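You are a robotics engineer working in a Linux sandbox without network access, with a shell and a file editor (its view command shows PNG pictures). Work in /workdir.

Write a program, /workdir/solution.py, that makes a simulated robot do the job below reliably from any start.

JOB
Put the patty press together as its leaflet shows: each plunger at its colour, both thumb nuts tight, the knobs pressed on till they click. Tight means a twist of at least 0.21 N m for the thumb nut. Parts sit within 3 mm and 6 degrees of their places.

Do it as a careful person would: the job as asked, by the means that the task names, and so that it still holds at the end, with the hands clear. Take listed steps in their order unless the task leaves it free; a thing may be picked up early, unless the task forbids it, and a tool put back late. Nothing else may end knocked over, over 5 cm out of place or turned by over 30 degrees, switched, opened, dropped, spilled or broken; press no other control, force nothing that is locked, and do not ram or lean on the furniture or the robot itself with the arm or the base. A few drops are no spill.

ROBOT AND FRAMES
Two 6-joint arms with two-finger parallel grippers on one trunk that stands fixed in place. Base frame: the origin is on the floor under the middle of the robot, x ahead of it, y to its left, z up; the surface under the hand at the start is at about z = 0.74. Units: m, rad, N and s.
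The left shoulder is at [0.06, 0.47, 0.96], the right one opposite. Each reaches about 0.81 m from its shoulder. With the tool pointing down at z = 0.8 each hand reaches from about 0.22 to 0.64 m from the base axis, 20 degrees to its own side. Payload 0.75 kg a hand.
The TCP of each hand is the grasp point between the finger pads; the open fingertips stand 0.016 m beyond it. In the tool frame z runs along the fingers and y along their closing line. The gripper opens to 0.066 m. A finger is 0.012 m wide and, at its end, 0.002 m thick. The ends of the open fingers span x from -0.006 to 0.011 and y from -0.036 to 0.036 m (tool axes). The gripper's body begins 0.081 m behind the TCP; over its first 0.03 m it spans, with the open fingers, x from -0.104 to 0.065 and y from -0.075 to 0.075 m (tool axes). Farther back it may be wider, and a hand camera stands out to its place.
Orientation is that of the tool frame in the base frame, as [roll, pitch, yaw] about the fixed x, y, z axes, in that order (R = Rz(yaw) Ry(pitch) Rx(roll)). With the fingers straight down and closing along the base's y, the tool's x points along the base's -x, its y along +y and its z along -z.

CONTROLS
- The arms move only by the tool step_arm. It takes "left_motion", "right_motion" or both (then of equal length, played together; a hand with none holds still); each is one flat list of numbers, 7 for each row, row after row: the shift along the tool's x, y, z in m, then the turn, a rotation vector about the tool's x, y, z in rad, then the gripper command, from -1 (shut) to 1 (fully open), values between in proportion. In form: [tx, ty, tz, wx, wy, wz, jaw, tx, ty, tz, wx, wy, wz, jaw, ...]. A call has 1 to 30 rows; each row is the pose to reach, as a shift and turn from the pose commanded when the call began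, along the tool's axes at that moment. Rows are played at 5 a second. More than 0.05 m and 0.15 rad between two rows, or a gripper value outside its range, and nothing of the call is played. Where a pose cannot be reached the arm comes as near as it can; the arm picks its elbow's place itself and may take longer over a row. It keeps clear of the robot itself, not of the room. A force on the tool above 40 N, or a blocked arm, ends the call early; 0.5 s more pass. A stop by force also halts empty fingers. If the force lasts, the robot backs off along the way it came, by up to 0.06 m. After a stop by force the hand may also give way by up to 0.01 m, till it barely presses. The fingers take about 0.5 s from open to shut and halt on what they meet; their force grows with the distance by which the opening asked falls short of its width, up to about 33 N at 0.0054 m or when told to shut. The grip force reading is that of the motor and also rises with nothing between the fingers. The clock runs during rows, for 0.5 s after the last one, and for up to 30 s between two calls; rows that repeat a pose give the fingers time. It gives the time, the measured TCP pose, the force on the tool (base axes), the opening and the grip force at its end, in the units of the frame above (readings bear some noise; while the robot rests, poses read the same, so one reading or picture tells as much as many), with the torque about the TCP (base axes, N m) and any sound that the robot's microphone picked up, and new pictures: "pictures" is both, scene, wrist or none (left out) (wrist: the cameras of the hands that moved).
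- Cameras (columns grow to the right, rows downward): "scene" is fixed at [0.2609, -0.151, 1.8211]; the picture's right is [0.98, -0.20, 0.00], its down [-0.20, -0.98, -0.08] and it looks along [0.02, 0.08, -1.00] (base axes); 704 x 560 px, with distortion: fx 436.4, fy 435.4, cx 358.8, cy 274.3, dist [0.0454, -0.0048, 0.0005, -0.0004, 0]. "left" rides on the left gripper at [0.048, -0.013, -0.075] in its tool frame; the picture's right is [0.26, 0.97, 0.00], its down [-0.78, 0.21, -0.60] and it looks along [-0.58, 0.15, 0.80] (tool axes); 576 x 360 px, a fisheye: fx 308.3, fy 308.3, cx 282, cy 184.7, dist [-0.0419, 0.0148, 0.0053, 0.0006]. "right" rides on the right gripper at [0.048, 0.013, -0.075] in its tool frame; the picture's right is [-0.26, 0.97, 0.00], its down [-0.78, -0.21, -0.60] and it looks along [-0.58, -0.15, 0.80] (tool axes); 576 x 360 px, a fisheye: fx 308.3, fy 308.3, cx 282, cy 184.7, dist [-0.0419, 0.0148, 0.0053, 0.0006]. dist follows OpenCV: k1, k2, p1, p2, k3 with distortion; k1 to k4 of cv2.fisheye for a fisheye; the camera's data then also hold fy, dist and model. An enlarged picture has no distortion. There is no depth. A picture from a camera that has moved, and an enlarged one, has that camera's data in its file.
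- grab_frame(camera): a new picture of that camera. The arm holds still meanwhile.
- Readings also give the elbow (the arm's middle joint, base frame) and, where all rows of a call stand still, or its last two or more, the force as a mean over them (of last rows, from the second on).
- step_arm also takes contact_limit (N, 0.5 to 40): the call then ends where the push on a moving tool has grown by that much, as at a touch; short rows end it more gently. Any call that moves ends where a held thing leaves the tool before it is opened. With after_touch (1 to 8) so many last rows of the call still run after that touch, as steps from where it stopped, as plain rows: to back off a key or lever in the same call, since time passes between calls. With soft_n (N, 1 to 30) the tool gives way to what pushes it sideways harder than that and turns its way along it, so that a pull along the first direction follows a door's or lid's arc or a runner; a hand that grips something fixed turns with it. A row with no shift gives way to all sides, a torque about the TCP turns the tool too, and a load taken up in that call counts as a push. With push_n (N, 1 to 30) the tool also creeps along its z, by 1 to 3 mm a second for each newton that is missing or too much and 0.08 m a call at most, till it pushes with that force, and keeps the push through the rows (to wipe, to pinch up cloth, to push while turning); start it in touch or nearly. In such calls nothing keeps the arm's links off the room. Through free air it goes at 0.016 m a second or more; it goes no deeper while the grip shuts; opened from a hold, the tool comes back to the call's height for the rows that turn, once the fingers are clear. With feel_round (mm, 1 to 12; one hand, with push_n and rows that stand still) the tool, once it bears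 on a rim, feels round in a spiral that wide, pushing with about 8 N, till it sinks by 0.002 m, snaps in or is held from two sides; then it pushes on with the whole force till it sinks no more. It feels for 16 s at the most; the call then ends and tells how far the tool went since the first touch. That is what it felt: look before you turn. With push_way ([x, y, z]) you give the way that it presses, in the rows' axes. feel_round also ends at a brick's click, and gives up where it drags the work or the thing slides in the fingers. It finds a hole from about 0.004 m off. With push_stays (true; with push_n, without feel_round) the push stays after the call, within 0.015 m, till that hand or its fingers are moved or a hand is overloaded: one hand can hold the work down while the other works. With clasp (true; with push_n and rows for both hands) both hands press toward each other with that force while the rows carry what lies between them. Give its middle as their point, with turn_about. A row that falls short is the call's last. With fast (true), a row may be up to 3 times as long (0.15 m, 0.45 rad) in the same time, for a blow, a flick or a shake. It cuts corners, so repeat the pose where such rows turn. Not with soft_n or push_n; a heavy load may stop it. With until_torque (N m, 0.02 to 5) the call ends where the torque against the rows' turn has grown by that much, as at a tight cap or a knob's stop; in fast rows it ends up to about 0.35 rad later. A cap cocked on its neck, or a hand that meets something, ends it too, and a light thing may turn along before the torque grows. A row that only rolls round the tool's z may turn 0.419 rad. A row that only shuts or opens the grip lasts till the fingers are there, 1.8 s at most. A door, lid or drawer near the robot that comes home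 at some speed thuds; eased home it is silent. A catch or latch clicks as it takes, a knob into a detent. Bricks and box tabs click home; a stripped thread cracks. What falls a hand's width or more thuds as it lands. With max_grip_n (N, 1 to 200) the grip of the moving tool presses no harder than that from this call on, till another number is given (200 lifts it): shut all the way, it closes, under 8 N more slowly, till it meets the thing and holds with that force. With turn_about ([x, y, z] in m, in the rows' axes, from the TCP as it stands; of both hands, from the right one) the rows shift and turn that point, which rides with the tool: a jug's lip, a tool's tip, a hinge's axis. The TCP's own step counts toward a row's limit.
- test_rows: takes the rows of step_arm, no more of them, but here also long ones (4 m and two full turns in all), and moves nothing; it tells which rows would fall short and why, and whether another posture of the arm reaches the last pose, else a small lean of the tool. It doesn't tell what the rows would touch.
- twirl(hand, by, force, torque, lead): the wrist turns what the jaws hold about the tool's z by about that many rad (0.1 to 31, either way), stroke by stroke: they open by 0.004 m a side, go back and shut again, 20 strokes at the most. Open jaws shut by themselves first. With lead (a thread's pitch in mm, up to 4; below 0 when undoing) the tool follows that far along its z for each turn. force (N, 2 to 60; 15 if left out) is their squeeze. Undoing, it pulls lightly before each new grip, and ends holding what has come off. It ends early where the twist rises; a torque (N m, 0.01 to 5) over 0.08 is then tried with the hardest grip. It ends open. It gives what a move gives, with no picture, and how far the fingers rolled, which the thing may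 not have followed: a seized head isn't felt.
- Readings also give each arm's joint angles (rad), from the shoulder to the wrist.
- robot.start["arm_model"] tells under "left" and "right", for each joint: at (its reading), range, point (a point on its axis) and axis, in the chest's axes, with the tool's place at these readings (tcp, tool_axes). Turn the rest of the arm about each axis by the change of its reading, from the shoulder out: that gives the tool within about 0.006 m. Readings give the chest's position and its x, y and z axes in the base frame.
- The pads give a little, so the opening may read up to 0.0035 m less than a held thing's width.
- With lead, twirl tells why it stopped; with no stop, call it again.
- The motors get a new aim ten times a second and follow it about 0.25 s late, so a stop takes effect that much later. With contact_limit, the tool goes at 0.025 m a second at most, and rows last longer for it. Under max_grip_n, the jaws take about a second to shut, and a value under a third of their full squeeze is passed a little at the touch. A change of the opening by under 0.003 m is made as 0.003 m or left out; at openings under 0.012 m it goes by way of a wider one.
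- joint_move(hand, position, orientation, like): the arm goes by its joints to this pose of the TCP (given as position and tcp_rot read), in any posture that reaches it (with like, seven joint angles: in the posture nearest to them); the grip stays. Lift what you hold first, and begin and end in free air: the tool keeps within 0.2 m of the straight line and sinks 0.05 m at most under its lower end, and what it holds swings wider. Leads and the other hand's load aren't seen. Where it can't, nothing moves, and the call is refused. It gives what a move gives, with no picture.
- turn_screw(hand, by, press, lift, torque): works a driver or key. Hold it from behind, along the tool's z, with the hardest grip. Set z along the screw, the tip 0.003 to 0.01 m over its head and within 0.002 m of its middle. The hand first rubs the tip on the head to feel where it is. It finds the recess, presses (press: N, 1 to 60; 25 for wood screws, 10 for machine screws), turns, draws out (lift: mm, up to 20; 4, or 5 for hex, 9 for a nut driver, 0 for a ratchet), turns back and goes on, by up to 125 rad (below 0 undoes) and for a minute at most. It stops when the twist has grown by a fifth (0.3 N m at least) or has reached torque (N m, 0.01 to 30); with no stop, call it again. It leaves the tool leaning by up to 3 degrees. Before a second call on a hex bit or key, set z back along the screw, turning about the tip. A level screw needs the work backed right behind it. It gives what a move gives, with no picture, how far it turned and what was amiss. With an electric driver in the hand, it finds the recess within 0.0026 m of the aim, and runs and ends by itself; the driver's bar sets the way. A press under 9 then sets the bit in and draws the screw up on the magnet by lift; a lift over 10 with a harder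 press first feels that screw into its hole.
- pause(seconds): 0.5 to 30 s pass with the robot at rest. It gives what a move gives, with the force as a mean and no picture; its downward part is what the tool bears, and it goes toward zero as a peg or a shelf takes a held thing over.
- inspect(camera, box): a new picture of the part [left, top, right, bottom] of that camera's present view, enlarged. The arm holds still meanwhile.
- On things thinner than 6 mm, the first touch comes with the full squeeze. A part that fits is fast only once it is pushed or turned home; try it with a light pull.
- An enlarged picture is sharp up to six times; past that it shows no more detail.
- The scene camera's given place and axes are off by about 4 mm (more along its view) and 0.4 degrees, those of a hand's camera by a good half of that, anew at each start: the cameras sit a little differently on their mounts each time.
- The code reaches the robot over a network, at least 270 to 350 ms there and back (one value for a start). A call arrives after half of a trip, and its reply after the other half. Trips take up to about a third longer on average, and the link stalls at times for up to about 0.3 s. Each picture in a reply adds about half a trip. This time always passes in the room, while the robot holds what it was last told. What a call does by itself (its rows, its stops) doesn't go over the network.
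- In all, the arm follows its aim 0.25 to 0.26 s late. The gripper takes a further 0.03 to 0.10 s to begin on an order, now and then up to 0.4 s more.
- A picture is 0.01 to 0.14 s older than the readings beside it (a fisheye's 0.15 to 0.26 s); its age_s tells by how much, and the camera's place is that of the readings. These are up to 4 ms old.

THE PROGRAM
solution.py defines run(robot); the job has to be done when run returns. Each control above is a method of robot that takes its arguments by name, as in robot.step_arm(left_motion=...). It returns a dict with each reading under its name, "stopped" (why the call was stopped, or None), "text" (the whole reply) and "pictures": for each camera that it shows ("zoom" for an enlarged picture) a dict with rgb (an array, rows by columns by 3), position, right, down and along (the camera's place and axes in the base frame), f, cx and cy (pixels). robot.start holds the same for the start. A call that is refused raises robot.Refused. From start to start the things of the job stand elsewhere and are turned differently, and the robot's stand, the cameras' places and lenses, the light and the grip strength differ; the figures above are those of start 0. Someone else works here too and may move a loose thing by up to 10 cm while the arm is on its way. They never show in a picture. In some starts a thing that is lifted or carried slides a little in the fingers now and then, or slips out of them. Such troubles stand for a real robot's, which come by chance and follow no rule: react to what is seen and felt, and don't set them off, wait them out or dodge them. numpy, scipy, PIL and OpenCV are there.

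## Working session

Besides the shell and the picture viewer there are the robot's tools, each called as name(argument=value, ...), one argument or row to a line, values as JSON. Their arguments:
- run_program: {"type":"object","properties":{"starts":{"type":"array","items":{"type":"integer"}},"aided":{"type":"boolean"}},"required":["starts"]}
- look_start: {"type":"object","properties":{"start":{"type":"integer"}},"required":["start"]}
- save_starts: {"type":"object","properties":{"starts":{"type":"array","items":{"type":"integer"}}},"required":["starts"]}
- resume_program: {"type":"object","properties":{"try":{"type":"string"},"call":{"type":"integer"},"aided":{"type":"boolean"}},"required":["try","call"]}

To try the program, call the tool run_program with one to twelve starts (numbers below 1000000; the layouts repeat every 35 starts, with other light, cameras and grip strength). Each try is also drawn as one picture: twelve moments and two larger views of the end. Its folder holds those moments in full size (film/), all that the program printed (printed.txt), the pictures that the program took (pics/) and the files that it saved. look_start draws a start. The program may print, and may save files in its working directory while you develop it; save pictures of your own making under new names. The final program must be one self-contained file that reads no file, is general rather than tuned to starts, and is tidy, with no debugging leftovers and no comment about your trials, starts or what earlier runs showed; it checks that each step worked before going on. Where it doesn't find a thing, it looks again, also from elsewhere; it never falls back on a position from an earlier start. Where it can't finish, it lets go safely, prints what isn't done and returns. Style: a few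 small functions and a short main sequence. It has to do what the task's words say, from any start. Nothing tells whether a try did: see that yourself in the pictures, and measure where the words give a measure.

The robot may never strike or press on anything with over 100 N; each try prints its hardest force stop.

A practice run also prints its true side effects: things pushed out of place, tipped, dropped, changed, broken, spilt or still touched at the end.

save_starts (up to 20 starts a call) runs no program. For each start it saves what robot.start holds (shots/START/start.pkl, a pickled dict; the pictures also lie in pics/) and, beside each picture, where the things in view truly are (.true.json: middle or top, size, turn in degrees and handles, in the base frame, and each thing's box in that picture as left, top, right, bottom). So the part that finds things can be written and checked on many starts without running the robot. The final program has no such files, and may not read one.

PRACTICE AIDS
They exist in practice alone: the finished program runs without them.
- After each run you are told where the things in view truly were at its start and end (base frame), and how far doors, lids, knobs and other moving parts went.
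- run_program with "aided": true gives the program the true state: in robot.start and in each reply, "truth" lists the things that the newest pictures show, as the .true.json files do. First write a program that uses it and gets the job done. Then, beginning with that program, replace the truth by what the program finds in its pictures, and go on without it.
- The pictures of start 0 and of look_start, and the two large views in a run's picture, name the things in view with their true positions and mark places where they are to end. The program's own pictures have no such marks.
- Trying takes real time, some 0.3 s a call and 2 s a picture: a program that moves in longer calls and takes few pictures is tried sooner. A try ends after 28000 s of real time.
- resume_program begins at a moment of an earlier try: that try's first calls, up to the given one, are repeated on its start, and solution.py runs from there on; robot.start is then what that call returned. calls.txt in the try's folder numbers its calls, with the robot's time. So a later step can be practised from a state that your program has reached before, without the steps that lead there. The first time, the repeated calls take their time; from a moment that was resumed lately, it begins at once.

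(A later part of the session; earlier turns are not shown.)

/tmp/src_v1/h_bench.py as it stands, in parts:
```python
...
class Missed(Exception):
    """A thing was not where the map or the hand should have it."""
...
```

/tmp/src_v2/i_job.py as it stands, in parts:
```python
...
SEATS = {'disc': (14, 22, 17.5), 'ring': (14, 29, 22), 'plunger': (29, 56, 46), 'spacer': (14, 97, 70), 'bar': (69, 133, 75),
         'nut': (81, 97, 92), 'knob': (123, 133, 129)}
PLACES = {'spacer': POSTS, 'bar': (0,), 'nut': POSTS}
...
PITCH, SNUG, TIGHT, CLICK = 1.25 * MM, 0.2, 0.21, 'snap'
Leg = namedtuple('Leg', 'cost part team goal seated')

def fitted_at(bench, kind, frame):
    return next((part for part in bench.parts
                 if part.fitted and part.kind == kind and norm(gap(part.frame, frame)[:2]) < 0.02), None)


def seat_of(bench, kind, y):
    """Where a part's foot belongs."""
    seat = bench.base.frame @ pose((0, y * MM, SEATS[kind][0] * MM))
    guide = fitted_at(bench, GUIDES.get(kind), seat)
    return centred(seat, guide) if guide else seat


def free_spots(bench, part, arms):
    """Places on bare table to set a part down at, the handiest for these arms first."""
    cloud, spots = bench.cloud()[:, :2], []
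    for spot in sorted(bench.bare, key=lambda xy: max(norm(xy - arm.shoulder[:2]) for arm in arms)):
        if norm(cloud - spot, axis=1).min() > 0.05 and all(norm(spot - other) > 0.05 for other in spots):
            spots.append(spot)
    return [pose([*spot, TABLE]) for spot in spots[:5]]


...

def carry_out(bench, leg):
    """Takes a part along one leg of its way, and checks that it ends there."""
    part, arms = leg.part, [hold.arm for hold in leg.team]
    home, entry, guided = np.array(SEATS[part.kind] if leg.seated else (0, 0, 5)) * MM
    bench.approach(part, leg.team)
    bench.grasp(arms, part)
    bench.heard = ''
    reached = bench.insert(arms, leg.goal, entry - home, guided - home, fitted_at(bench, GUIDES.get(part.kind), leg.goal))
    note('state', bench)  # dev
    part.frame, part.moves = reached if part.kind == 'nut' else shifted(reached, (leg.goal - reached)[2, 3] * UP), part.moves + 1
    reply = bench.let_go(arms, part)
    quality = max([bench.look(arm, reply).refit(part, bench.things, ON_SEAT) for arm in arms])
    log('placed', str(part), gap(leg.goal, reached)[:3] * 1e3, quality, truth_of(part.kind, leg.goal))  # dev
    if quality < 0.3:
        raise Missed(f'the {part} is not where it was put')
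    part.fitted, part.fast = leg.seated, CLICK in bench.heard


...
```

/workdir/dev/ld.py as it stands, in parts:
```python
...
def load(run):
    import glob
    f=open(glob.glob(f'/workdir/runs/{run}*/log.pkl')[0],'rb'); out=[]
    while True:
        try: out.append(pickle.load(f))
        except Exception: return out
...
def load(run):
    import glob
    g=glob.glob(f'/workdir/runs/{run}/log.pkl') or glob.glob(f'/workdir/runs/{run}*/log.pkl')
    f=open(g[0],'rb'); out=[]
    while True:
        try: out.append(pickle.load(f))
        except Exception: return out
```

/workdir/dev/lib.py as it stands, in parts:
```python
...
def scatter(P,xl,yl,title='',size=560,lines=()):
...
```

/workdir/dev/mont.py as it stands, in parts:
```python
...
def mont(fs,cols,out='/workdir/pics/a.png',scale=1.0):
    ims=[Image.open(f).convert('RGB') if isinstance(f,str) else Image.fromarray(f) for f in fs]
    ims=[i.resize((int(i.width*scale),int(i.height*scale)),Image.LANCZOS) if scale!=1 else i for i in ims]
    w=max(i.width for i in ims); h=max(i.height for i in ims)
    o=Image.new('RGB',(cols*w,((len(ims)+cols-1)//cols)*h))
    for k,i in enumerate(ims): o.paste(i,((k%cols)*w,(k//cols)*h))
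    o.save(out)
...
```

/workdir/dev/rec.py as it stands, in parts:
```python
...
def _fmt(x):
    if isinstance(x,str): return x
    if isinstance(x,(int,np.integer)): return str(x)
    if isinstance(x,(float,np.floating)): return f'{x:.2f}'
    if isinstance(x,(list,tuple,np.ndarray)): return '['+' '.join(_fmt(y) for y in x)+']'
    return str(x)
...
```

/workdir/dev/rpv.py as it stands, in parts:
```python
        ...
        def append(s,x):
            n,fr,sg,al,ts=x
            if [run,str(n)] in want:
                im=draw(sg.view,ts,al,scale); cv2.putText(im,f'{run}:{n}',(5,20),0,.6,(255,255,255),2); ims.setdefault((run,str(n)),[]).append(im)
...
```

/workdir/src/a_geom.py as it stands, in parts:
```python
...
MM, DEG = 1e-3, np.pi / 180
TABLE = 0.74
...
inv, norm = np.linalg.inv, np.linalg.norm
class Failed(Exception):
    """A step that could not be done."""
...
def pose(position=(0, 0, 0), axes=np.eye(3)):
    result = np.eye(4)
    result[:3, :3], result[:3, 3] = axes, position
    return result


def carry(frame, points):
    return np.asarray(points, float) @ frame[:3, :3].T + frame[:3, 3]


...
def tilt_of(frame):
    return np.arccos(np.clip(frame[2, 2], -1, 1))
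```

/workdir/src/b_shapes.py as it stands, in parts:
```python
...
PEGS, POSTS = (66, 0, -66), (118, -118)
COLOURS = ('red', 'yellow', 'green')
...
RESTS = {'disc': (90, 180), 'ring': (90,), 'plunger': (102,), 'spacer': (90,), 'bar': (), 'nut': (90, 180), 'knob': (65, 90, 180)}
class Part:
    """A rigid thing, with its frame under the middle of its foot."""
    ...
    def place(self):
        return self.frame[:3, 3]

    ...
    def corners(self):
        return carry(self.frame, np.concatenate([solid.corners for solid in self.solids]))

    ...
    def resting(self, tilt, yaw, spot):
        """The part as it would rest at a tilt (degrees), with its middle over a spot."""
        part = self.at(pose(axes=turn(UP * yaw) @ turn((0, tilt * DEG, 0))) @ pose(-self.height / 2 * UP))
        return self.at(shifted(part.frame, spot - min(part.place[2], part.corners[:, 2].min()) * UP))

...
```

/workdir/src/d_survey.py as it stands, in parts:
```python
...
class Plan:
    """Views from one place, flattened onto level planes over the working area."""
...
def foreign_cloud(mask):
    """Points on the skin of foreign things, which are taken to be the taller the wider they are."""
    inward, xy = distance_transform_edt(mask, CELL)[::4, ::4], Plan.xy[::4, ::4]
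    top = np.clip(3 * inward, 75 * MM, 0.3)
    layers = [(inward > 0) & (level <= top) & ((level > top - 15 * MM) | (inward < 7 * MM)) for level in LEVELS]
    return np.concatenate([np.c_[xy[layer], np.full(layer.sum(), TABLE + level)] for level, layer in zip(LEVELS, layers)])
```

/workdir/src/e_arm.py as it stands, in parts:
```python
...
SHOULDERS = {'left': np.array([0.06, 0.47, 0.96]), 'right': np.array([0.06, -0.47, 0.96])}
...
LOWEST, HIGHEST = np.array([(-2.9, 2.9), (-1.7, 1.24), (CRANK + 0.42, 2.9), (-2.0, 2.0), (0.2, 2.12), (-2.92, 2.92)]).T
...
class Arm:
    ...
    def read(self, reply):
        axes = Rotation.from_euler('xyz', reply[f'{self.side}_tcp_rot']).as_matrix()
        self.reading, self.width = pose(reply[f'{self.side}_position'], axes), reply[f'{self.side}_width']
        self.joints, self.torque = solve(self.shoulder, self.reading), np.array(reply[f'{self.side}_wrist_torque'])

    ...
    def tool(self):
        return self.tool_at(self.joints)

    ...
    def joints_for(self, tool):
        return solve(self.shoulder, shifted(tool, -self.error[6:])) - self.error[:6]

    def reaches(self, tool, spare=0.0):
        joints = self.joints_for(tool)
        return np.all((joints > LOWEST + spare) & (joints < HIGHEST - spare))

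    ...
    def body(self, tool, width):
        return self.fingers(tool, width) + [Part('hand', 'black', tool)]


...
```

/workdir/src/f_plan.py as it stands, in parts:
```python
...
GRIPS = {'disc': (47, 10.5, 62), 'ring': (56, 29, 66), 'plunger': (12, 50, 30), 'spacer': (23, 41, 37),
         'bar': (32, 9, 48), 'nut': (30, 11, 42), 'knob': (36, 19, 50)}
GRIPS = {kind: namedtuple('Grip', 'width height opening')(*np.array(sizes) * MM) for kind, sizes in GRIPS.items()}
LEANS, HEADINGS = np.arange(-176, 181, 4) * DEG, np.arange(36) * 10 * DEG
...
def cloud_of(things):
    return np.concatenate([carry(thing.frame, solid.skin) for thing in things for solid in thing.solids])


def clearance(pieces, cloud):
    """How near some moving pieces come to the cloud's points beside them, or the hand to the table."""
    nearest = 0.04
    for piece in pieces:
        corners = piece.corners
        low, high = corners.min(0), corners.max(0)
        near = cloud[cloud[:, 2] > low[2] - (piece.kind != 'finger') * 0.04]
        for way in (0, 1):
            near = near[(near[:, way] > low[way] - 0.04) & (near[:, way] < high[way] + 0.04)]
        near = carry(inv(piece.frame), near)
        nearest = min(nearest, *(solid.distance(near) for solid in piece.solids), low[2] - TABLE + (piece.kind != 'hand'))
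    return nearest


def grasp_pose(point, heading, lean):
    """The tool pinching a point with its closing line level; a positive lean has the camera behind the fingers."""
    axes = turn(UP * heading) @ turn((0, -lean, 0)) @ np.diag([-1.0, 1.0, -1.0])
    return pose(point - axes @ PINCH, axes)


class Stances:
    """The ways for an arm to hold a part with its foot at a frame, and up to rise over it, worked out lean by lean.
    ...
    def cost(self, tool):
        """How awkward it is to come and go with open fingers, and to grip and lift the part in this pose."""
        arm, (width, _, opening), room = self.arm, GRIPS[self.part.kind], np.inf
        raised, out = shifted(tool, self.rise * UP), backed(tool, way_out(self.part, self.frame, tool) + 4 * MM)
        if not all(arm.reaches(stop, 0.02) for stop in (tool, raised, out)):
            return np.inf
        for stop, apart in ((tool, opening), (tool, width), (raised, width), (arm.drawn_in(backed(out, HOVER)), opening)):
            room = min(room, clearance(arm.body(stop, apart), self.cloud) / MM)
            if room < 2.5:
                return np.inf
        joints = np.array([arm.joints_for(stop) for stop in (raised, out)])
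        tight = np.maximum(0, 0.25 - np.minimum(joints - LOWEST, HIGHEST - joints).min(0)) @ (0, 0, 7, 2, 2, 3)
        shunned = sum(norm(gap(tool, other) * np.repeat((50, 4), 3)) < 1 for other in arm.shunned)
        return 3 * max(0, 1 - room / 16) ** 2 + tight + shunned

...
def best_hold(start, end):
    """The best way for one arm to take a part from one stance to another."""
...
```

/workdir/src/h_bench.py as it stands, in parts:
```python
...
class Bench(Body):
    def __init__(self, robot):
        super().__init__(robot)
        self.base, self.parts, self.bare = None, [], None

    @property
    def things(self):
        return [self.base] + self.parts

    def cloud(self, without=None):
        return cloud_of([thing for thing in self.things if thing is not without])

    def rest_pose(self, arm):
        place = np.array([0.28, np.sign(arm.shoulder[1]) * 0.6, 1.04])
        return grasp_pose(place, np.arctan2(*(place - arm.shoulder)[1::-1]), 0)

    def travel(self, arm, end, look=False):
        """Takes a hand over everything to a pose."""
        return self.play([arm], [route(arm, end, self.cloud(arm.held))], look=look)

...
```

```bash
cd /workdir; python - <<'E'
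def sub(f,a,b,n=1):
    s=open(f).read(); assert a in s,(f,a); open(f,'w').write(s.replace(a,b,n))
sub('src/f_plan.py',"""        nearest = min(nearest, *(solid.distance(near) for solid in piece.solids), low[2] - TABLE + (piece.kind != 'hand'))
""","""        nearest = min(nearest, *(solid.distance(near) for solid in piece.solids))
        if piece.kind == 'hand':
            nearest = min(nearest, low[2] - TABLE)
""")
f='src/i_job.py'
s=open(f).read()
a=s.index('def free_spots'); b=s.index('def carry_out')
s=s[:a]+'''def free_spots(bench, part, *arms):
    """Places on bare table to set a part down at, the handiest for these arms first."""
    def distance(spot):
        return max(norm(spot - arm.shoulder[:2]) for arm in arms)
    cloud, spots = bench.cloud(part)[:, :2], []
    for spot in sorted(bench.bare, key=lambda spot: distance(spot) + 0.5 * norm(spot - bench.base.place[:2])):
        if norm(cloud - spot, axis=1).min() > 0.05 and all(norm(spot - other) > 0.05 for other in spots):
            spots.append(spot)
    return [np.r_[spot, TABLE] for spot in spots if distance(spot) < 0.72][:20]


def nearest_arm(bench, place):
    return min(bench.arms, key=lambda arm: norm(place - arm.shoulder))


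def cheapest(legs):
    return min(legs, key=lambda leg: leg.cost, default=NO_LEG)


def seating_leg(bench, part, seat, cloud):
    """The next leg of an upright part's way: straight to its seat, or else to a spot from where that is easier."""
    home, entry, _ = np.array(SEATS[part.kind]) * MM
    starts = {arm: Stances(arm, part, part.frame, cloud) for arm in bench.arms}
    ends = {arm: (Strokes if part.kind == 'nut' else Stances)(arm, part, seat, cloud, entry - home + 8 * MM) for arm in bench.arms}
    holds = [best_hold(starts[arm], ends[arm]) for arm in bench.arms]
    if part.kind == 'bar':
        return Leg(max(hold.cost for hold in holds), part, holds, True)
    legs = [Leg(hold.cost, part, [hold], True) for hold in holds]
    for first, second in product(bench.arms, repeat=2):
        toll = 2 + 4 * part.moves
        if best_hold(starts[first], starts[first]).cost / 2 + best_hold(ends[second], ends[second]).cost / 2 + toll < cheapest(legs).cost - 1:
            for spot in free_spots(bench, part, first, second):
                hold = best_hold(starts[first], Stances(first, part, pose(spot), cloud))
                if hold.cost + toll < cheapest(legs).cost:
                    onward = best_hold(Stances(second, part, pose(spot), cloud), ends[second])
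                    legs.append(Leg(hold.cost + toll + onward.cost, part, [hold], False))
    return cheapest(legs)


def righting_leg(bench, part, cloud):
    """The next leg of a fallen part's way, a quarter turn at a time, to standing upright on a free spot."""
    legs = []
    for arm in bench.arms:
        start = Stances(arm, part, part.frame, cloud)
        for spot in free_spots(bench, part, arm)[:6] if best_hold(start, start).arm else ():
            rests = [(0, Stances(arm, part, pose(spot), cloud))]
            for tilt in RESTS[part.kind]:
                trials = [part.resting(tilt, yaw, spot) for yaw in HEADINGS[::3 if tilt < 180 else 36]]
                stances = [Stances(arm, part, trial.frame, cloud) for trial in trials if clearance([trial], cloud) > 10 * MM]
                rests += [(min(best_hold(stance, rest).cost + cost + 4 for cost, rest in rests), stance) for stance in stances]
            holds = [(cost, best_hold(start, rest)) for cost, rest in rests if cost < cheapest(legs).cost]
            legs += [Leg(hold.cost + cost, part, [hold], False) for cost, hold in holds]
    return cheapest(legs)


def best_leg(bench, part, seat, cloud):
    return seating_leg(bench, part, seat, cloud) if tilt_of(part.frame) < 0.5 else righting_leg(bench, part, cloud)


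def aside_leg(bench, part):
    """A leg that takes a part to a free spot within easy reach."""
    legs, cloud = [], bench.cloud(part)
    for arm in bench.arms:
        start = Stances(arm, part, part.frame, cloud)
        spots = [spot for spot in free_spots(bench, part, arm) if norm(spot - part.place) > 0.08]
        for spot in spots if best_hold(start, start).arm else ():
            hold = best_hold(start, Stances(arm, part, pose(spot), cloud))
            legs.append(Leg(hold.cost, part, [hold], False))
    return cheapest(legs)


def clearing_leg(bench, part, seat):
    """A leg that takes a neighbour, which bars the way to a part, somewhere else."""
    for other in sorted(bench.loose, key=lambda other: norm(other.place - part.place))[1:5]:
        if other.kind != 'bar' and other.moves < 2 and best_leg(bench, part, seat, bench.cloud(part, other)).team:
            leg = aside_leg(bench, other)
            if leg.cost < np.inf:
                return leg
    return NO_LEG


def pairings(bench, kind):
    """The empty seats of a kind with the loose parts that suit them; fallen parts come first, then the hardest."""
    seats = {y: seat_of(bench, kind, y) for y in PLACES.get(kind, PEGS)}
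    seats = {y: seat for y, seat in seats.items() if not fitted_at(bench, kind, seat)}

    def strain(part, y):
        if part.tone in COLOURS and part.tone != bench.base.labels[PEGS.index(y)]:
            return np.inf
        return min(max(norm(spot - arm.shoulder) for spot in (part.place, seats[y][:3, 3])) for arm in bench.arms) ** 6
    options = [list(zip(parts, seats)) for parts in permutations([part for part in bench.loose if part.kind == kind], len(seats))]
    options = [pairs for pairs in options if sum(strain(*pair) for pair in pairs) < np.inf]
    if not options:
        raise Missed(f'a {kind} is missing')
    pairs = min(options, key=lambda pairs: sum(strain(*pair) for pair in pairs))
    return [(part, seats[y]) for part, y in sorted(pairs, key=lambda pair: -strain(*pair) - tilt_of(pair[0].frame))]


def next_leg(bench, kind):
    """What to carry next in a step of the leaflet, and how; None once all its seats are filled."""
    pairs = pairings(bench, kind)
    for plan in (lambda part, seat: best_leg(bench, part, seat, bench.cloud(part)), lambda *pair: clearing_leg(bench, *pair)):
        for pair in pairs:
            leg = plan(*pair)
            if leg.cost < np.inf:
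                log('plan', str(leg.part), leg.cost, [(hold.arm.side, np.arccos(-hold.tool[2, 2]) / DEG, np.arccos(-hold.end[2, 2]) / DEG, hold.arm.joints_for(hold.tool)[[2, 5]], hold.arm.joints_for(hold.end)[[2, 5]]) for hold in leg.team], 'relay' * (not leg.seated))  # dev
                return leg
    if pairs:
        raise Failed(f'no way was found to bring a {kind} to its place')


'''+s[b:]
s=s.replace("Leg = namedtuple('Leg', 'cost part team goal seated')","Leg = namedtuple('Leg', 'cost part team seated')\nNO_LEG = Leg(np.inf, None, [], False)")
open(f,'w').write(s)
f='src/h_bench.py'
sub(f,'''    def cloud(self, without=None):
        return cloud_of([thing for thing in self.things if thing is not without])
''','''    @property
    def loose(self):
        return [part for part in self.parts if not part.fitted]

    def cloud(self, *without):
        return np.r_[cloud_of([thing for thing in self.things if thing not in without]), self.foreign_cloud]
''')
sub(f,"self.base, self.parts, self.bare = None, [], None","self.base, self.parts, self.bare, self.foreign, self.foreign_cloud = None, [], None, None, None")
sub('src/i_job.py',"best_leg(bench, part, seat, bench.cloud(part, other)).team:","best_leg(bench, part, seat, bench.cloud(part, other)).cost < np.inf:")
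E
cd dev; cat > t_plan.py <<'E'
exec(open('lib.py').read())
import pickle,time,sys,os
from rec import _fmt
VERB=os.environ.get('V')
def log(*a): print(*[_fmt(x) for x in a]) if VERB else None
MAPS=pickle.load(open('/tmp/maps3.pkl','rb'))
def bench_of(k):
    st,ts,m,bare=MAPS[k]
    class R: start=st
    b=Bench(R); ts=[Part(*t) for t in ts]; b.base,b.parts,b.bare,b.foreign,b.foreign_cloud=ts[0],ts[1:],bare,m,foreign_cloud(m); return b
def vacate(b,part):
    g=Plan.xy[::12,::12].reshape(-1,2); b.bare=np.unique(np.r_[b.bare,g[(norm(g-part.place[:2],axis=1)<.07)&(g[:,0]>b.bare[:,0].min())&(g[:,1]>b.bare[:,1].min())]],axis=0)
def do(b,leg):
    part=leg.part; h=leg.team[0]; vacate(b,part); part.frame=h.end@inv(h.tool)@part.frame; part.fitted=leg.seated; part.moves+=1
    return f"{part.kind[:2]}{'*'*(not leg.seated)}:"+'/'.join(f"{np.arccos(-h.tool[2,2])/DEG:.0f}({h.cost:.0f})" for h in leg.team)
if __name__=='__main__':
  for k in map(int,sys.argv[1:]):
    b=bench_of(k); t=time.time(); out=[]
    for kind in SEATS:
        try:
            while leg:=next_leg(b,kind): out.append(do(b,leg))
        except Failed as e: out.append(f'FAILED {e} {[p.place[:2].round(3) for p in b.loose if p.kind==kind]}')
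    print(k,b.base.place[:2].round(2),f'{time.time()-t:.0f}s',' '.join(out),flush=True)
E
export OMP_NUM_THREADS=1; (timeout 560 python t_plan.py 0 1 2 3 4 5 6 7 8 9 > /tmp/p1.txt 2>&1 &  timeout 560 python t_plan.py 10 11 12 13 14 15 16 17 18 19 > /tmp/p2.txt 2>&1; wait); cat /tmp/p1.txt /tmp/p2.txt
```

```text
0 [ 0.47 -0.03] 27s di:40(4) di:20(2) di:8(1) ri*:8(0) ri:20(1) ri:8(0) ri:0(0) pl:32(3) pl:24(2) pl:12(0) sp:40(6) sp:36(6) ba:4(0)/0(0) nu:8(3) nu:16(3) kn:28(3) kn:16(1) kn:4(0)
1 [ 0.47 -0.03] 21s di:36(2) di:20(1) di:8(1) ri:20(1) ri:8(0) ri:0(0) pl:24(2) pl:12(0) pl:12(0) sp:40(5) sp:20(2) ba:4(1)/16(1) nu:8(3) nu:16(3) kn:28(2) kn:16(0) kn:16(0)
2 [ 0.51 -0.07] 37s di*:0(0) di*:24(1) di:24(4) di:16(1) di:0(0) ri:40(4) ri*:0(0) ri:28(2) ri:16(0) pl:24(2) pl:16(0) pl:12(0) sp:24(2) sp:20(2) ba:24(2)/12(1) nu:28(5) nu:12(3) kn:28(2) kn:16(1) kn:4(0)
3 [0.47 0.13] 37s di:20(1) di:0(0) di:0(0) ri:20(1) ri:0(0) ri:0(0) pl*:4(0) pl:28(2) pl:32(2) pl:0(0) sp:36(5) sp:0(1) ba:0(1)/28(2) nu:28(6) nu:8(3) kn*:0(0) kn*:0(0) kn:32(2) kn:0(0) kn:0(0)
4 [ 0.57 -0.02] 101s di*:12(0) di:40(4) di:44(6) di:28(5) ri*:0(0) ri:32(2) ri*:52(7) ri:40(6) ri:24(2) pl*:0(0) pl:32(3) pl:32(3) pl:20(1) sp:24(2) sp:16(1) ba:36(3)/28(4) nu:28(6) nu:24(6) kn*:0(0) kn:32(2) kn:36(3) kn:24(1)
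5 [ 0.47 -0.09] 66s di*:0(0) di:36(5) di:20(3) di:0(0) ri:40(4) ri:20(1) ri:20(1) pl:16(0) pl:4(0) pl:0(0) sp*:0(0) sp:36(4) sp:0(1) ba:20(1)/0(0) nu:24(5) nu:12(3) kn:12(0) kn:16(1) kn:4(0)
6 [ 0.47 -0.02] 24s di:24(2) di:20(1) di:8(1) ri:36(3) ri:20(1) ri:8(0) pl:24(2) pl:12(0) pl:4(0) sp:4(1) sp:0(1) ba:4(0)/0(0) nu:8(3) nu:16(3) kn:28(3) kn:12(0) kn:16(0)
7 [0.52 0.08] 48s di:20(2) di:8(1) di:0(0) ri:44(6) ri:20(1) ri:0(0) pl:48(8) pl*:16(0) pl:12(0) pl:4(0) sp:28(2) sp:0(1) ba:0(0)/32(2) nu:28(6) nu:12(3) kn*:0(0) kn*:0(0) kn:32(2) kn:16(0) kn:4(0)
8 [ 0.52 -0.08] 33s di*:4(0) di:36(3) di:28(4) di:0(0) ri:44(5) ri:28(3) ri:16(1) pl:24(1) pl:12(0) pl:4(0) sp*:12(0) sp:20(2) sp:0(1) ba:32(2)/4(0) nu:28(6) nu:16(3) kn:28(2) kn:16(1) kn:4(0)
9 [ 0.48 -0.03] 28s di*:8(0) di:24(1) di:8(1) di:0(0) ri:36(3) ri:24(2) ri:12(0) pl:24(1) pl:12(0) pl:0(0) sp:24(2) sp:0(1) ba:8(0)/0(1) nu:8(4) nu:12(3) kn:28(2) kn:16(0) kn:4(0)
10 [ 0.46 -0.02] 31s di:32(3) di:16(1) di:4(0) ri:28(2) ri:16(1) ri:4(0) pl:24(2) pl:12(0) pl:0(0) sp*:32(2) sp:16(1) sp:0(1) ba:8(1)/24(2) nu:12(3) nu:16(3) kn:28(3) kn:16(1) kn:4(0)
11 [0.52 0.02] 35s di:36(2) di:24(1) di:8(1) ri:48(8) ri:20(1) ri:12(0) pl*:0(0) pl:28(3) pl:20(1) pl:12(0) sp:36(4) sp:8(1) ba:8(2)/16(2) nu:24(5) nu:4(4) kn*:0(0) kn:32(3) kn:20(1) kn:16(0)
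12 [0.46 0.12] 50s di:4(0) di:0(0) di:0(0) ri:0(0) ri:0(0) ri:0(0) pl:32(3) pl:28(3) pl:8(0) sp*:8(0) sp:20(2) sp:0(1) ba:0(0)/24(3) nu:24(5) nu:12(3) kn*:0(0) kn*:0(0) kn:28(2) kn:0(0) kn:0(0)
13 [0.48 0.06] 37s di:16(1) di:4(0) di:0(0) ri:36(3) ri:4(0) ri:0(0) pl*:0(0) pl:28(1) pl:20(1) pl:0(0) sp:28(2) sp:4(1) ba:0(2)/16(2) nu:20(5) nu:8(3) kn:40(4) kn*:0(0) kn*:0(0) kn:12(0) kn:0(0)
14 [0.52 0.03] 47s di:36(2) di:16(1) di:4(1) ri:32(2) ri:16(1) ri:8(0) pl:44(7) pl*:28(2) pl*:0(0) pl:32(2) pl:8(0) sp:12(1) sp:0(1) ba:4(0)/20(1) nu:24(5) nu:8(3) kn*:0(0) kn:28(1) kn:36(3) kn:12(0)
15 [0.46 0.09] 41s di:20(1) di:0(0) di:0(0) ri:12(0) ri:0(0) ri:0(0) pl:44(8) pl:28(2) pl:20(1) sp:12(1) sp:0(1) FAILED no way was found to bring a bar to its place [array([0.379, 0.091])] nu:20(5) nu:12(3) kn*:0(0) kn:28(1) kn*:0(0) kn:4(0) kn:0(0)
16 [ 0.46 -0.02] 51s di*:0(0) di:16(1) di:4(0) di:0(0) ri:36(2) ri:16(1) ri:4(0) pl:24(2) pl:12(0) pl:0(0) sp:8(1) sp:0(1) ba:0(0)/0(0) nu:12(3) nu:16(3) kn:28(3) kn:4(0) kn:16(1)
17 [ 0.47 -0.02] 27s di:36(3) di:20(1) di:8(1) ri*:0(0) ri:20(1) ri:8(0) ri:0(0) pl:24(1) pl:28(2) pl:16(1) sp:20(2) sp:0(1) ba:4(1)/0(0) nu:8(3) nu:16(3) kn:32(3) kn:16(1) kn:4(0)
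18 [0.48 0.13] 40s di:4(0) di:0(0) di:0(0) ri:24(1) ri:8(0) ri:0(0) pl:32(3) pl:24(1) pl:8(0) sp:24(2) sp:4(1) ba:0(1)/32(4) nu:32(6) nu:12(3) kn*:0(0) kn:36(2) kn*:0(0) kn:12(0) kn:0(0)
19 [ 0.47 -0.02] 23s di:36(3) di:20(2) di:8(1) ri:36(4) ri:20(1) ri:8(0) pl:24(1) pl:28(2) pl:16(1) sp:16(1) sp:4(1) ba:4(1)/0(1) nu:8(3) nu:16(3) kn:20(1) kn:32(3) kn:16(1)
```

```bash
cd /workdir/dev; export OMP_NUM_THREADS=1; cat > tmp1.py <<'E'
exec(open('t_plan.py').read().split("if __name__")[0])
for k in (15,18,4):
    b=bench_of(k)
    for kind in list(SEATS)[:4]:
        while leg:=next_leg(b,kind): do(b,leg)
    bar=[p for p in b.parts if p.kind=='bar'][0]; cloud=b.cloud(bar); seat=seat_of(b,'bar',0)
    print(k,'bar',bar.place,bar.frame[:2,0],'base',b.base.place)
    for arm in b.arms:
        s=Stances(arm,bar,bar.frame,cloud); e=Stances(arm,bar,seat,cloud,.072)
        for st in (s,e):
            row=[]
            for lean in np.arange(-40,57,8)*DEG:
                tool=st.frame@grasp_pose(st.point,st.headings[0],lean)
                row.append('%3d:%s%4.1f/%4.1f'%(round(lean/DEG),' ' if arm.reaches(tool,.02) else 'x',clearance(arm.body(tool,.048)[:2],cloud)/MM,clearance(arm.body(tool,.048)[2:],cloud)/MM))
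            print(arm.side,' '.join(row))
E
python tmp1.py
```

```text
15 bar [0.3791 0.0911 0.74  ] [ 0.9987 -0.0503] base [0.4617 0.0882 0.74  ]
left -40: -13.2/-1.4 -32: -12.5/-1.4 -24: -9.6/-1.4 -16: -4.6/-1.4  -8: -2.0/ 2.8   0: -2.1/ 4.0   8: -2.3/ 4.2  16: -2.5/ 6.1  24: -2.7/ 9.7  32: -2.8/15.3  40: -2.9/24.1  48: -3.0/15.0  56: -4.0/ 0.7
left -40: 19.4/-22.0 -32: 19.3/-17.4 -24: 19.3/-5.9 -16: 19.3/ 7.5  -8: 19.2/22.5   0: 19.2/36.0   8: 19.2/40.0  16: 19.2/40.0  24: 19.3/40.0  32: 19.3/40.0  40: 19.4/40.0  48: 19.4/40.0  56: 19.5/40.0
right -40:x-6.8/ 4.3 -32:x-6.5/ 5.5 -24:x-4.1/ 5.7 -16:x 0.2/ 5.7  -8:  5.0/ 6.4   0:  7.9/ 9.1   8:  8.5/ 9.1  16:  7.4/ 9.3  24:  6.6/12.0  32:  5.8/17.4  40:  5.1/25.7  48:  4.6/15.0  56:  4.2/ 0.7
right -40:x19.4/-21.7 -32:x19.3/-17.5 -24:x19.3/-6.3 -16:x19.3/ 6.9  -8:x19.2/21.8   0:x19.2/36.0   8: 19.2/40.0  16: 19.2/40.0  24: 19.3/40.0  32: 19.3/40.0  40: 19.4/40.0  48: 19.4/40.0  56: 19.5/40.0
18 bar [0.3928 0.1478 0.74  ] [1.     0.0029] base [0.4781 0.1285 0.74  ]
left -40: -7.4/ 4.6 -32: -2.9/ 4.7 -24:  2.6/ 4.7 -16:  4.4/ 6.2  -8:  5.1/ 6.2   0:  5.8/ 6.3   8:  6.0/ 7.6  16:  6.2/12.4  24:  6.4/21.4  32:  6.7/30.6  40:  7.0/29.1  48:  7.3/15.0  56:  7.6/ 0.7
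left -40: 19.4/-21.7 -32: 19.3/-17.2 -24: 19.3/-5.8 -16: 19.3/ 7.6  -8: 19.2/22.3   0: 19.2/36.0   8: 19.2/40.0  16: 19.2/40.0  24: 19.3/40.0  32: 19.3/40.0  40: 19.4/40.0  48: 19.4/40.0  56: 19.5/40.0
right -40:x-6.5/ 4.0 -32:x-6.5/ 4.6 -24:x-6.5/ 4.6 -16:x-6.4/ 4.6  -8:x-4.3/ 4.6   0:x-1.3/ 4.6   8:  2.9/ 6.0  16:  4.2/ 6.0  24:  3.6/ 6.2  32:  3.0/ 6.9  40:  1.9/12.2  48:  0.4/15.0  56: -1.3/ 0.7
right -40:x19.4/-22.0 -32:x19.3/-17.5 -24:x19.3/-6.3 -16:x19.3/ 6.9  -8:x19.2/21.8   0:x19.2/36.0   8:x19.2/40.0  16:x19.2/40.0  24: 19.3/40.0  32: 19.3/40.0  40: 19.4/40.0  48: 19.4/40.0  56: 19.5/40.0
4 bar [ 0.4728 -0.0011  0.74  ] [0.9966 0.0821] base [ 0.5683 -0.02    0.74  ]
left -40:x 5.7/ 4.9 -32:x 9.8/12.4 -24:x15.2/18.5 -16: 18.1/18.5  -8: 20.6/23.6   0: 22.2/23.6   8: 23.9/24.4  16: 24.8/24.5  24: 25.2/40.0  32: 25.6/40.0  40: 26.1/29.1  48: 26.5/15.0  56: 27.0/ 0.7
left -40:x19.4/-21.4 -32:x19.3/-17.4 -24:x19.3/-5.9 -16:x19.3/ 7.2  -8:x19.2/21.9   0:x19.2/36.0   8:x19.2/40.0  16:x19.2/40.0  24: 19.3/40.0  32: 19.3/40.0  40: 19.4/40.0  48: 19.4/40.0  56: 19.5/40.0
right -40:x-3.5/ 3.8 -32:x-3.6/ 8.1 -24:x-3.6/ 8.1 -16: -3.5/ 8.1  -8: -3.1/ 8.1   0: -1.5/ 4.6   8:  1.3/ 4.6  16:  4.1/ 4.4  24:  3.6/ 4.4  32:  2.3/ 4.6  40:  0.9/ 9.1  48:  0.4/14.9  56: -2.3/ 0.7
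right -40:x19.4/-21.4 -32:x19.3/-17.3 -24:x19.3/-5.9 -16:x19.3/ 7.4  -8:x19.2/22.0   0:x19.2/36.0   8:x19.2/40.0  16: 19.2/40.0  24: 19.3/40.0  32: 19.3/40.0  40: 19.4/40.0  48: 19.4/40.0  56: 19.5/40.0
```

```bash
cd /workdir; python - <<'E'
def sub(f,a,b,n=1):
    s=open(f).read(); assert a in s,(f,a); open(f,'w').write(s.replace(a,b,n))
f='src/f_plan.py'
sub(f,"'bar': (32, 9, 48)","'bar': (32, 10, 41)")
sub(f,"if room < 2.5:","if room < 0:")
sub(f,"return 3 * max(0, 1 - room / 16) ** 2 + tight + shunned","return 3 * max(0, 1 - room / 16) ** 2 + 4 * max(0, 3.5 - room) + tight + shunned")
E
cd dev; export OMP_NUM_THREADS=1; cat > tmp1.py <<'E'
exec(open('t_plan.py').read().split("if __name__")[0])
P=[];D={}
for k in MAPS:
    b=bench_of(k); gaps=[]
    for p in b.parts:
        d=min(norm((p.place-s)[:2]) for s in SHOULDERS.values()); D.setdefault(p.kind,[]).append(d)
        P.append((-(p.place-b.base.place)[1],(p.place-b.base.place)[0],list(SEATS).index(p.kind)))
        h=cv2.convexHull(p.corners[:,:2].astype(np.float32)*1000)
        gaps.append((min(-cv2.pointPolygonTest(h,tuple(map(float,c[:2]*1000)),True) for o in b.things if o is not p for c in cloud_of([o])[::3]),p.kind))
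    print(k,[(round(g),n) for g,n in sorted(gaps)[:4]],end='; ')
print()
for k,d in D.items(): print(k,np.sort(d)[-8:].round(3))
mont([scatter(P,(-.45,.45),(-.45,.45),size=700,lines=[((-.135,-.0475),(.135,-.0475)),((-.135,.0475),(.135,.0475))])],1)
E
python tmp1.py
```

```text
0 [(35, 'plunger'), (35, 'knob'), (38, 'spacer'), (39, 'plunger')]; 1 [(24, 'bar'), (27, 'ring'), (32, 'plunger'), (37, 'ring')]; 2 [(23, 'bar'), (25, 'ring'), (29, 'spacer'), (37, 'ring')]; 3 [(25, 'knob'), (25, 'plunger'), (31, 'bar'), (31, 'disc')]; 4 [(19, 'nut'), (19, 'bar'), (31, 'plunger'), (34, 'spacer')]; 5 [(28, 'ring'), (31, 'knob'), (31, 'plunger'), (36, 'bar')]; 6 [(26, 'plunger'), (29, 'ring'), (32, 'plunger'), (33, 'spacer')]; 7 [(28, 'bar'), (34, 'spacer'), (34, 'plunger'), (34, 'ring')]; 8 [(22, 'plunger'), (26, 'spacer'), (28, 'bar'), (28, 'ring')]; 9 [(20, 'nut'), (20, 'nut'), (23, 'bar'), (37, 'spacer')]; 10 [(17, 'bar'), (25, 'plunger'), (25, 'knob'), (26, 'ring')]; 11 [(21, 'bar'), (25, 'plunger'), (25, 'knob'), (33, 'ring')]; 12 [(20, 'bar'), (33, 'spacer'), (33, 'ring'), (38, 'disc')]; 13 [(19, 'bar'), (32, 'spacer'), (33, 'knob'), (33, 'nut')]; 14 [(21, 'plunger'), (26, 'spacer'), (26, 'spacer'), (27, 'bar')]; 15 [(13, 'bar'), (28, 'nut'), (28, 'spacer'), (30, 'plunger')]; 16 [(19, 'nut'), (19, 'plunger'), (28, 'ring'), (28, 'ring')]; 17 [(26, 'bar'), (31, 'plunger'), (31, 'spacer'), (32, 'knob')]; 18 [(22, 'bar'), (28, 'plunger'), (30, 'plunger'), (30, 'knob')]; 19 [(22, 'nut'), (23, 'plunger'), (23, 'spacer'), (23, 'bar')]; 
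bar [0.554 0.555 0.557 0.56  0.563 0.581 0.583 0.625]
disc [0.648 0.653 0.656 0.656 0.688 0.688 0.695 0.697]
ring [0.701 0.704 0.709 0.716 0.722 0.73  0.734 0.736]
spacer [0.665 0.674 0.687 0.702 0.704 0.709 0.711 0.717]
plunger [0.635 0.657 0.659 0.682 0.694 0.696 0.731 0.738]
knob [0.615 0.618 0.618 0.635 0.645 0.661 0.665 0.722]
nut [0.51  0.514 0.515 0.515 0.516 0.518 0.527 0.559]
```

View /workdir/pics/a.png

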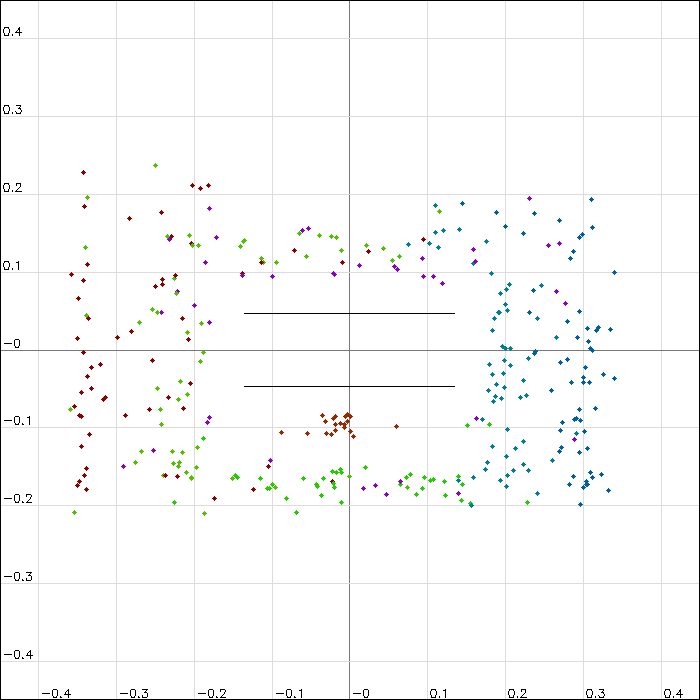

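```bash
cd /workdir/dev; export OMP_NUM_THREADS=1; cat > tmp1.py <<'E'
exec(open('t_plan.py').read().split("if __name__")[0])
b=bench_of(0); bx,by=map(float,sys.argv[1:3]); b.base.frame=pose([bx,by,TABLE])
def built(upto):
    out=[b.base]
    for kind in SEATS:
        if kind==upto: return out
        out+=[Part(kind,'x',b.base.frame@pose((0,y*MM,SEATS[kind][0]*MM))) for y in PLACES.get(kind,PEGS)]
print('base',bx,by)
ys=np.arange(.2,-.21,-.04)
for kind in ('disc','ring','plunger','spacer','knob'):
    for dx in (.095,.125,.155,.185):
        row=[]
        for cloud in (cloud_of(built(kind)),cloud_of([b.base])):
            for dy in ys:
                p=Part(kind,'x',pose([bx+dx,by+dy,TABLE]))
                if min(norm((p.place-s)[:2]) for s in SHOULDERS.values())>.745: row.append(' .'); continue
                c=min(best_hold(*[Stances(a,p,p.frame,cloud)]*2).cost for a in b.arms); row.append('XX' if c>40 else '%2.0f'%c)
            row.append('|')
        print('%-8s'%kind,dx,' '.join(row),flush=True)
E
(timeout 560 python tmp1.py .47 -.02 > /tmp/p1.txt 2>&1 & timeout 560 python tmp1.py .52 .03 > /tmp/p2.txt 2>&1; wait); cat /tmp/p1.txt /tmp/p2.txt
```

```text
base 0.47 -0.02
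disc     0.095  0  0  1  3  3  2  1  1  0  0  0 |  0  0  1  3  3  2  1  1  0  0  0 |
disc     0.125  0  1  1  2  3  3  2  1  1  0  0 |  0  1  1  2  3  3  2  1  1  0  0 |
disc     0.155  1  1  2  3  5  5  3  2  1  1  0 |  1  1  2  3  5  5  3  2  1  1  0 |
disc     0.185  1  2  3  5  .  .  5  3  2  1  1 |  1  2  3  5  .  .  5  3  2  1  1 |
ring     0.095  0  0  0  1  2  2  1  1  0  0  0 |  0  0  0  1  2  2  1  1  0  0  0 |
ring     0.125  0  1  1  2  3  3  2  1  1  0  0 |  0  1  1  2  3  3  2  1  1  0  0 |
ring     0.155  1  1  2  3  4  4  3  2  1  1  0 |  1  1  2  3  4  4  3  2  1  1  0 |
ring     0.185  1  2  3  4  .  .  4  3  2  1  1 |  1  2  3  4  .  .  4  3  2  1  1 |
plunger  0.095  0  0  0  1  2  2  1  0  0  0  0 |  0  0  0  1  2  2  1  0  0  0  0 |
plunger  0.125  0  1  1  2  4  4  2  1  1  0  0 |  0  1  1  2  4  4  2  1  1  0  0 |
plunger  0.155  1  1  2  4  6  6  4  2  1  1  0 |  1  1  2  4  6  6  4  2  1  1  0 |
plunger  0.185  1  2  4  6  .  .  6  4  2  1  1 |  1  2  4  6  .  .  6  4  2  1  1 |
spacer   0.095  0  0  0  2  4  6  2  0  0  0  0 |  0  0  0  1  2  2  1  0  0  0  0 |
spacer   0.125  0  1  1  2  3  4  2  1  1  0  0 |  0  1  1  2  3  3  2  1  1  0  0 |
spacer   0.155  1  1  2  3  5  5  3  2  1  1  0 |  1  1  2  3  5  5  3  2  1  1  0 |
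spacer   0.185  1  2  3  5  .  .  5  3  2  1  1 |  1  2  3  5  .  .  5  3  2  1  1 |
knob     0.095  0  0  2  5 XX 23 16  3  1  0  0 |  0  0  0  1  2  2  1  1  0  0  0 |
knob     0.125  0  1  1  3  6  6  3  1  1  0  0 |  0  1  1  2  3  3  2  1  1  0  0 |
knob     0.155  1  1  2  3  5  5  3  2  1  1  0 |  1  1  2  3  4  4  3  2  1  1  0 |
knob     0.185  1  2  3  4  .  .  4  3  2  1  1 |  1  2  3  4  .  .  4  3  2  1  1 |
base 0.52 0.03
disc     0.095  0  0  1  4  3  5 XX  7  4  1  1 |  0  0  1  4  3  5 XX  7  4  1  1 |
disc     0.125  1  1  1  2  5 22 XX  8  3  2  1 |  1  1  1  2  5 22 XX  8  3  2  1 |
disc     0.155  1  2  2  4  8  .  . XX  5  3  2 |  1  2  2  4  8  .  . XX  5  3  2 |
disc     0.185  2  3  4 XX  .  .  .  .  .  5  4 |  2  3  4 XX  .  .  .  .  .  5  4 |
ring     0.095  0  0  1  1  2  3  7  4  3  1  1 |  0  0  1  1  2  3  6  4  3  1  1 |
ring     0.125  1  1  1  2  4  7 XX  5  3  2  1 |  1  1  1  2  4  6 XX  5  3  2  1 |
ring     0.155  1  2  2  3  6  .  . XX  4  3  2 |  1  2  2  3  6  .  . XX  4  3  2 |
ring     0.185  2  3  4  6  .  .  .  .  .  5  3 |  2  3  4  6  .  .  .  .  .  5  3 |
plunger  0.095  0  0  1  1  3  5  8  5  2  1  1 |  0  0  1  1  3  4  7  5  2  1  1 |
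plunger  0.125  1  1  1  3  5  8 10  6  3  2  1 |  1  1  1  3  4  7 10  6  3  2  1 |
plunger  0.155  1  2  3  5  7  .  .  9  6  4  2 |  1  2  3  5  7  .  .  9  6  4  2 |
plunger  0.185  3  4  6  8  .  .  .  .  .  7  5 |  3  4  6  8  .  .  .  .  .  7  5 |
spacer   0.095  0  0  1  3  7 XX XX  6  2  1  1 |  0  0  1  1  2  4  6  4  2  1  1 |
spacer   0.125  1  1  1  2  6 10 XX  5  3  2  1 |  1  1  1  2  4  6 10  5  3  2  1 |
spacer   0.155  1  2  2  4  7  .  .  8  5  3  2 |  1  2  2  4  7  .  .  8  5  3  2 |
spacer   0.185  2  3  5  7  .  .  .  .  .  6  4 |  2  3  5  7  .  .  .  .  .  6  4 |
knob     0.095  0  0  3  9 XX XX XX XX  5  1  1 |  0  0  1  2  2  3  7  6  4  1  1 |
knob     0.125  1  1  2  5 29 XX XX 29  4  2  1 |  1  1  1  2  4  7 XX  6  3  2  1 |
knob     0.155  1  2  2  4 20  .  . XX  5  3  2 |  1  2  2  3  6  .  . XX  5  3  2 |
knob     0.185  2  3  4  7  .  .  .  .  .  5  3 |  2  3  4  6  .  .  .  .  .  5  3 |
```

```bash
cd /workdir/dev; export OMP_NUM_THREADS=1; cat > tmp2.py <<'E'
src=open('tmp1.py').read().split("print('base'")[0]
import sys; sys.argv=['',.52,.03]; exec(src)
for kind,dx,dy in (('disc',.11,-.04),('ring',.125,-.04),('spacer',.095,-.02)):
    p=Part(kind,'x',pose([bx+dx,by+dy,TABLE])); cloud=cloud_of(built(kind))
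    for a in b.arms:
        s=Stances(a,p,p.frame,cloud); print(kind,a.side,norm((p.place-a.shoulder)[:2]).round(3))
        for lean in np.array([-56,-48,-44,-40,36,40,44,48,52,56,60,64])*DEG:
            row=[]
            for h in np.arange(-50,51,10)*DEG:
                tool=p.frame@grasp_pose(s.point,s.headings[0]+h+np.pi*(lean<0),lean); j=a.joints_for(tool)
                bad=np.where((j<LOWEST+.02)|(j>HIGHEST-.02))[0]
                if len(bad): row.append('  j%s   '%bad[0]); continue
                body=a.body(tool,GRIPS[kind].opening); pts=carry(inv(tool),cloud)
                d=[so.distance(pts) for so in body[2].solids]+[clearance(body[:2],cloud),body[2].corners[:,2].min()-TABLE]
                row.append('%3.0f %s'%(min(d)*1e3,['ral','blk','cam','wri','fin','tab'][np.argmin(d)]))
            if any('j' not in r for r in row): print('%4.0f'%(lean/DEG),' '.join(row))
E
python tmp2.py
```

```text
disc left 0.745
disc right 0.732
  48   j1      j1      j1      j1      j1     -6 wri   j1      j1      j1      j1      j1   
  52   j1      j1      j1      j1    -16 wri   j4     -3 wri   j1      j1      j1      j1   
ring left 0.757
ring right 0.744
 -56   j1      j1      j1      j1    -17 blk   j4    -11 blk   j1      j1      j1      j1   
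  52   j1      j1      j1      j1      j1      4 cam   j1      j1      j1      j1      j1   
  56   j1      j1      j1      j1     -6 wri   j4      6 cam   j1      j1      j1      j1   
spacer left 0.721
 -56   j1      j1     -5 blk -11 blk   j4      j4      j4    -23 wri -30 wri   j1      j1   
 -48   j1      j1      j1    -10 blk -20 blk   j5    -19 blk -23 wri   j1      j1      j1   
 -44   j1      j1      j1    -10 blk -15 blk   j5    -15 blk -22 wri   j1      j1      j1   
 -40   j1      j1      j1      j2    -11 ral   j5     -8 blk   j2      j1      j1      j1   
  40   j1      j1      j1      j1    -11 ral  -8 ral  -6 cam   j1      j1      j1      j1   
  44   j1      j1      j1     -9 ral -11 ral -11 ral  -6 cam -21 wri   j1      j1      j1   
  48   j1      j1      j1     -9 ral -15 wri -15 wri  -9 ral -23 wri   j1      j1      j1   
  52   j1      j1      1 fin -11 cam -17 wri   j4    -11 cam -23 wri -29 wri   j1      j1   
  56   j1      j1     -3 fin -13 cam   j4      j4      j4    -23 wri -29 wri   j1      j1   
  60   j1      j1     -4 fin -14 cam   j4      j3      j4    -23 wri -29 wri   j1      j1   
  64   j1      j1     -4 ral -14 cam   j3      j3      j3    -21 wri -26 wri   j1      j1   
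spacer right 0.734
 -56   j1      j1      j1    -26 wri -26 wri   j4    -15 blk -12 ral   j1      j1      j1   
 -48   j1      j1      j1    -25 wri -25 wri   j5    -15 blk -12 ral   j1      j1      j1   
 -44   j1      j1      j1      j1    -22 wri   j5    -15 blk   j1      j1      j1      j1   
  44   j1      j1      j1      j1      j2     -8 cam   j2      j1      j1      j1      j1   
  48   j1      j1      j1      j1    -25 wri  -8 cam  -6 ral   j1      j1      j1      j1   
  52   j1      j1      j1    -26 wri -27 wri -11 cam -10 ral -12 ral   j1      j1      j1   
  56   j1      j1      j1    -26 wri -26 wri   j4    -12 cam -12 ral   j1      j1      j1   
  60   j1      j1      j1    -26 wri   j4      j3      j4    -12 ral   j1      j1      j1   
  64   j1      j1      j1    -26 wri   j3      j3      j3    -12 ral   j1      j1      j1   
```

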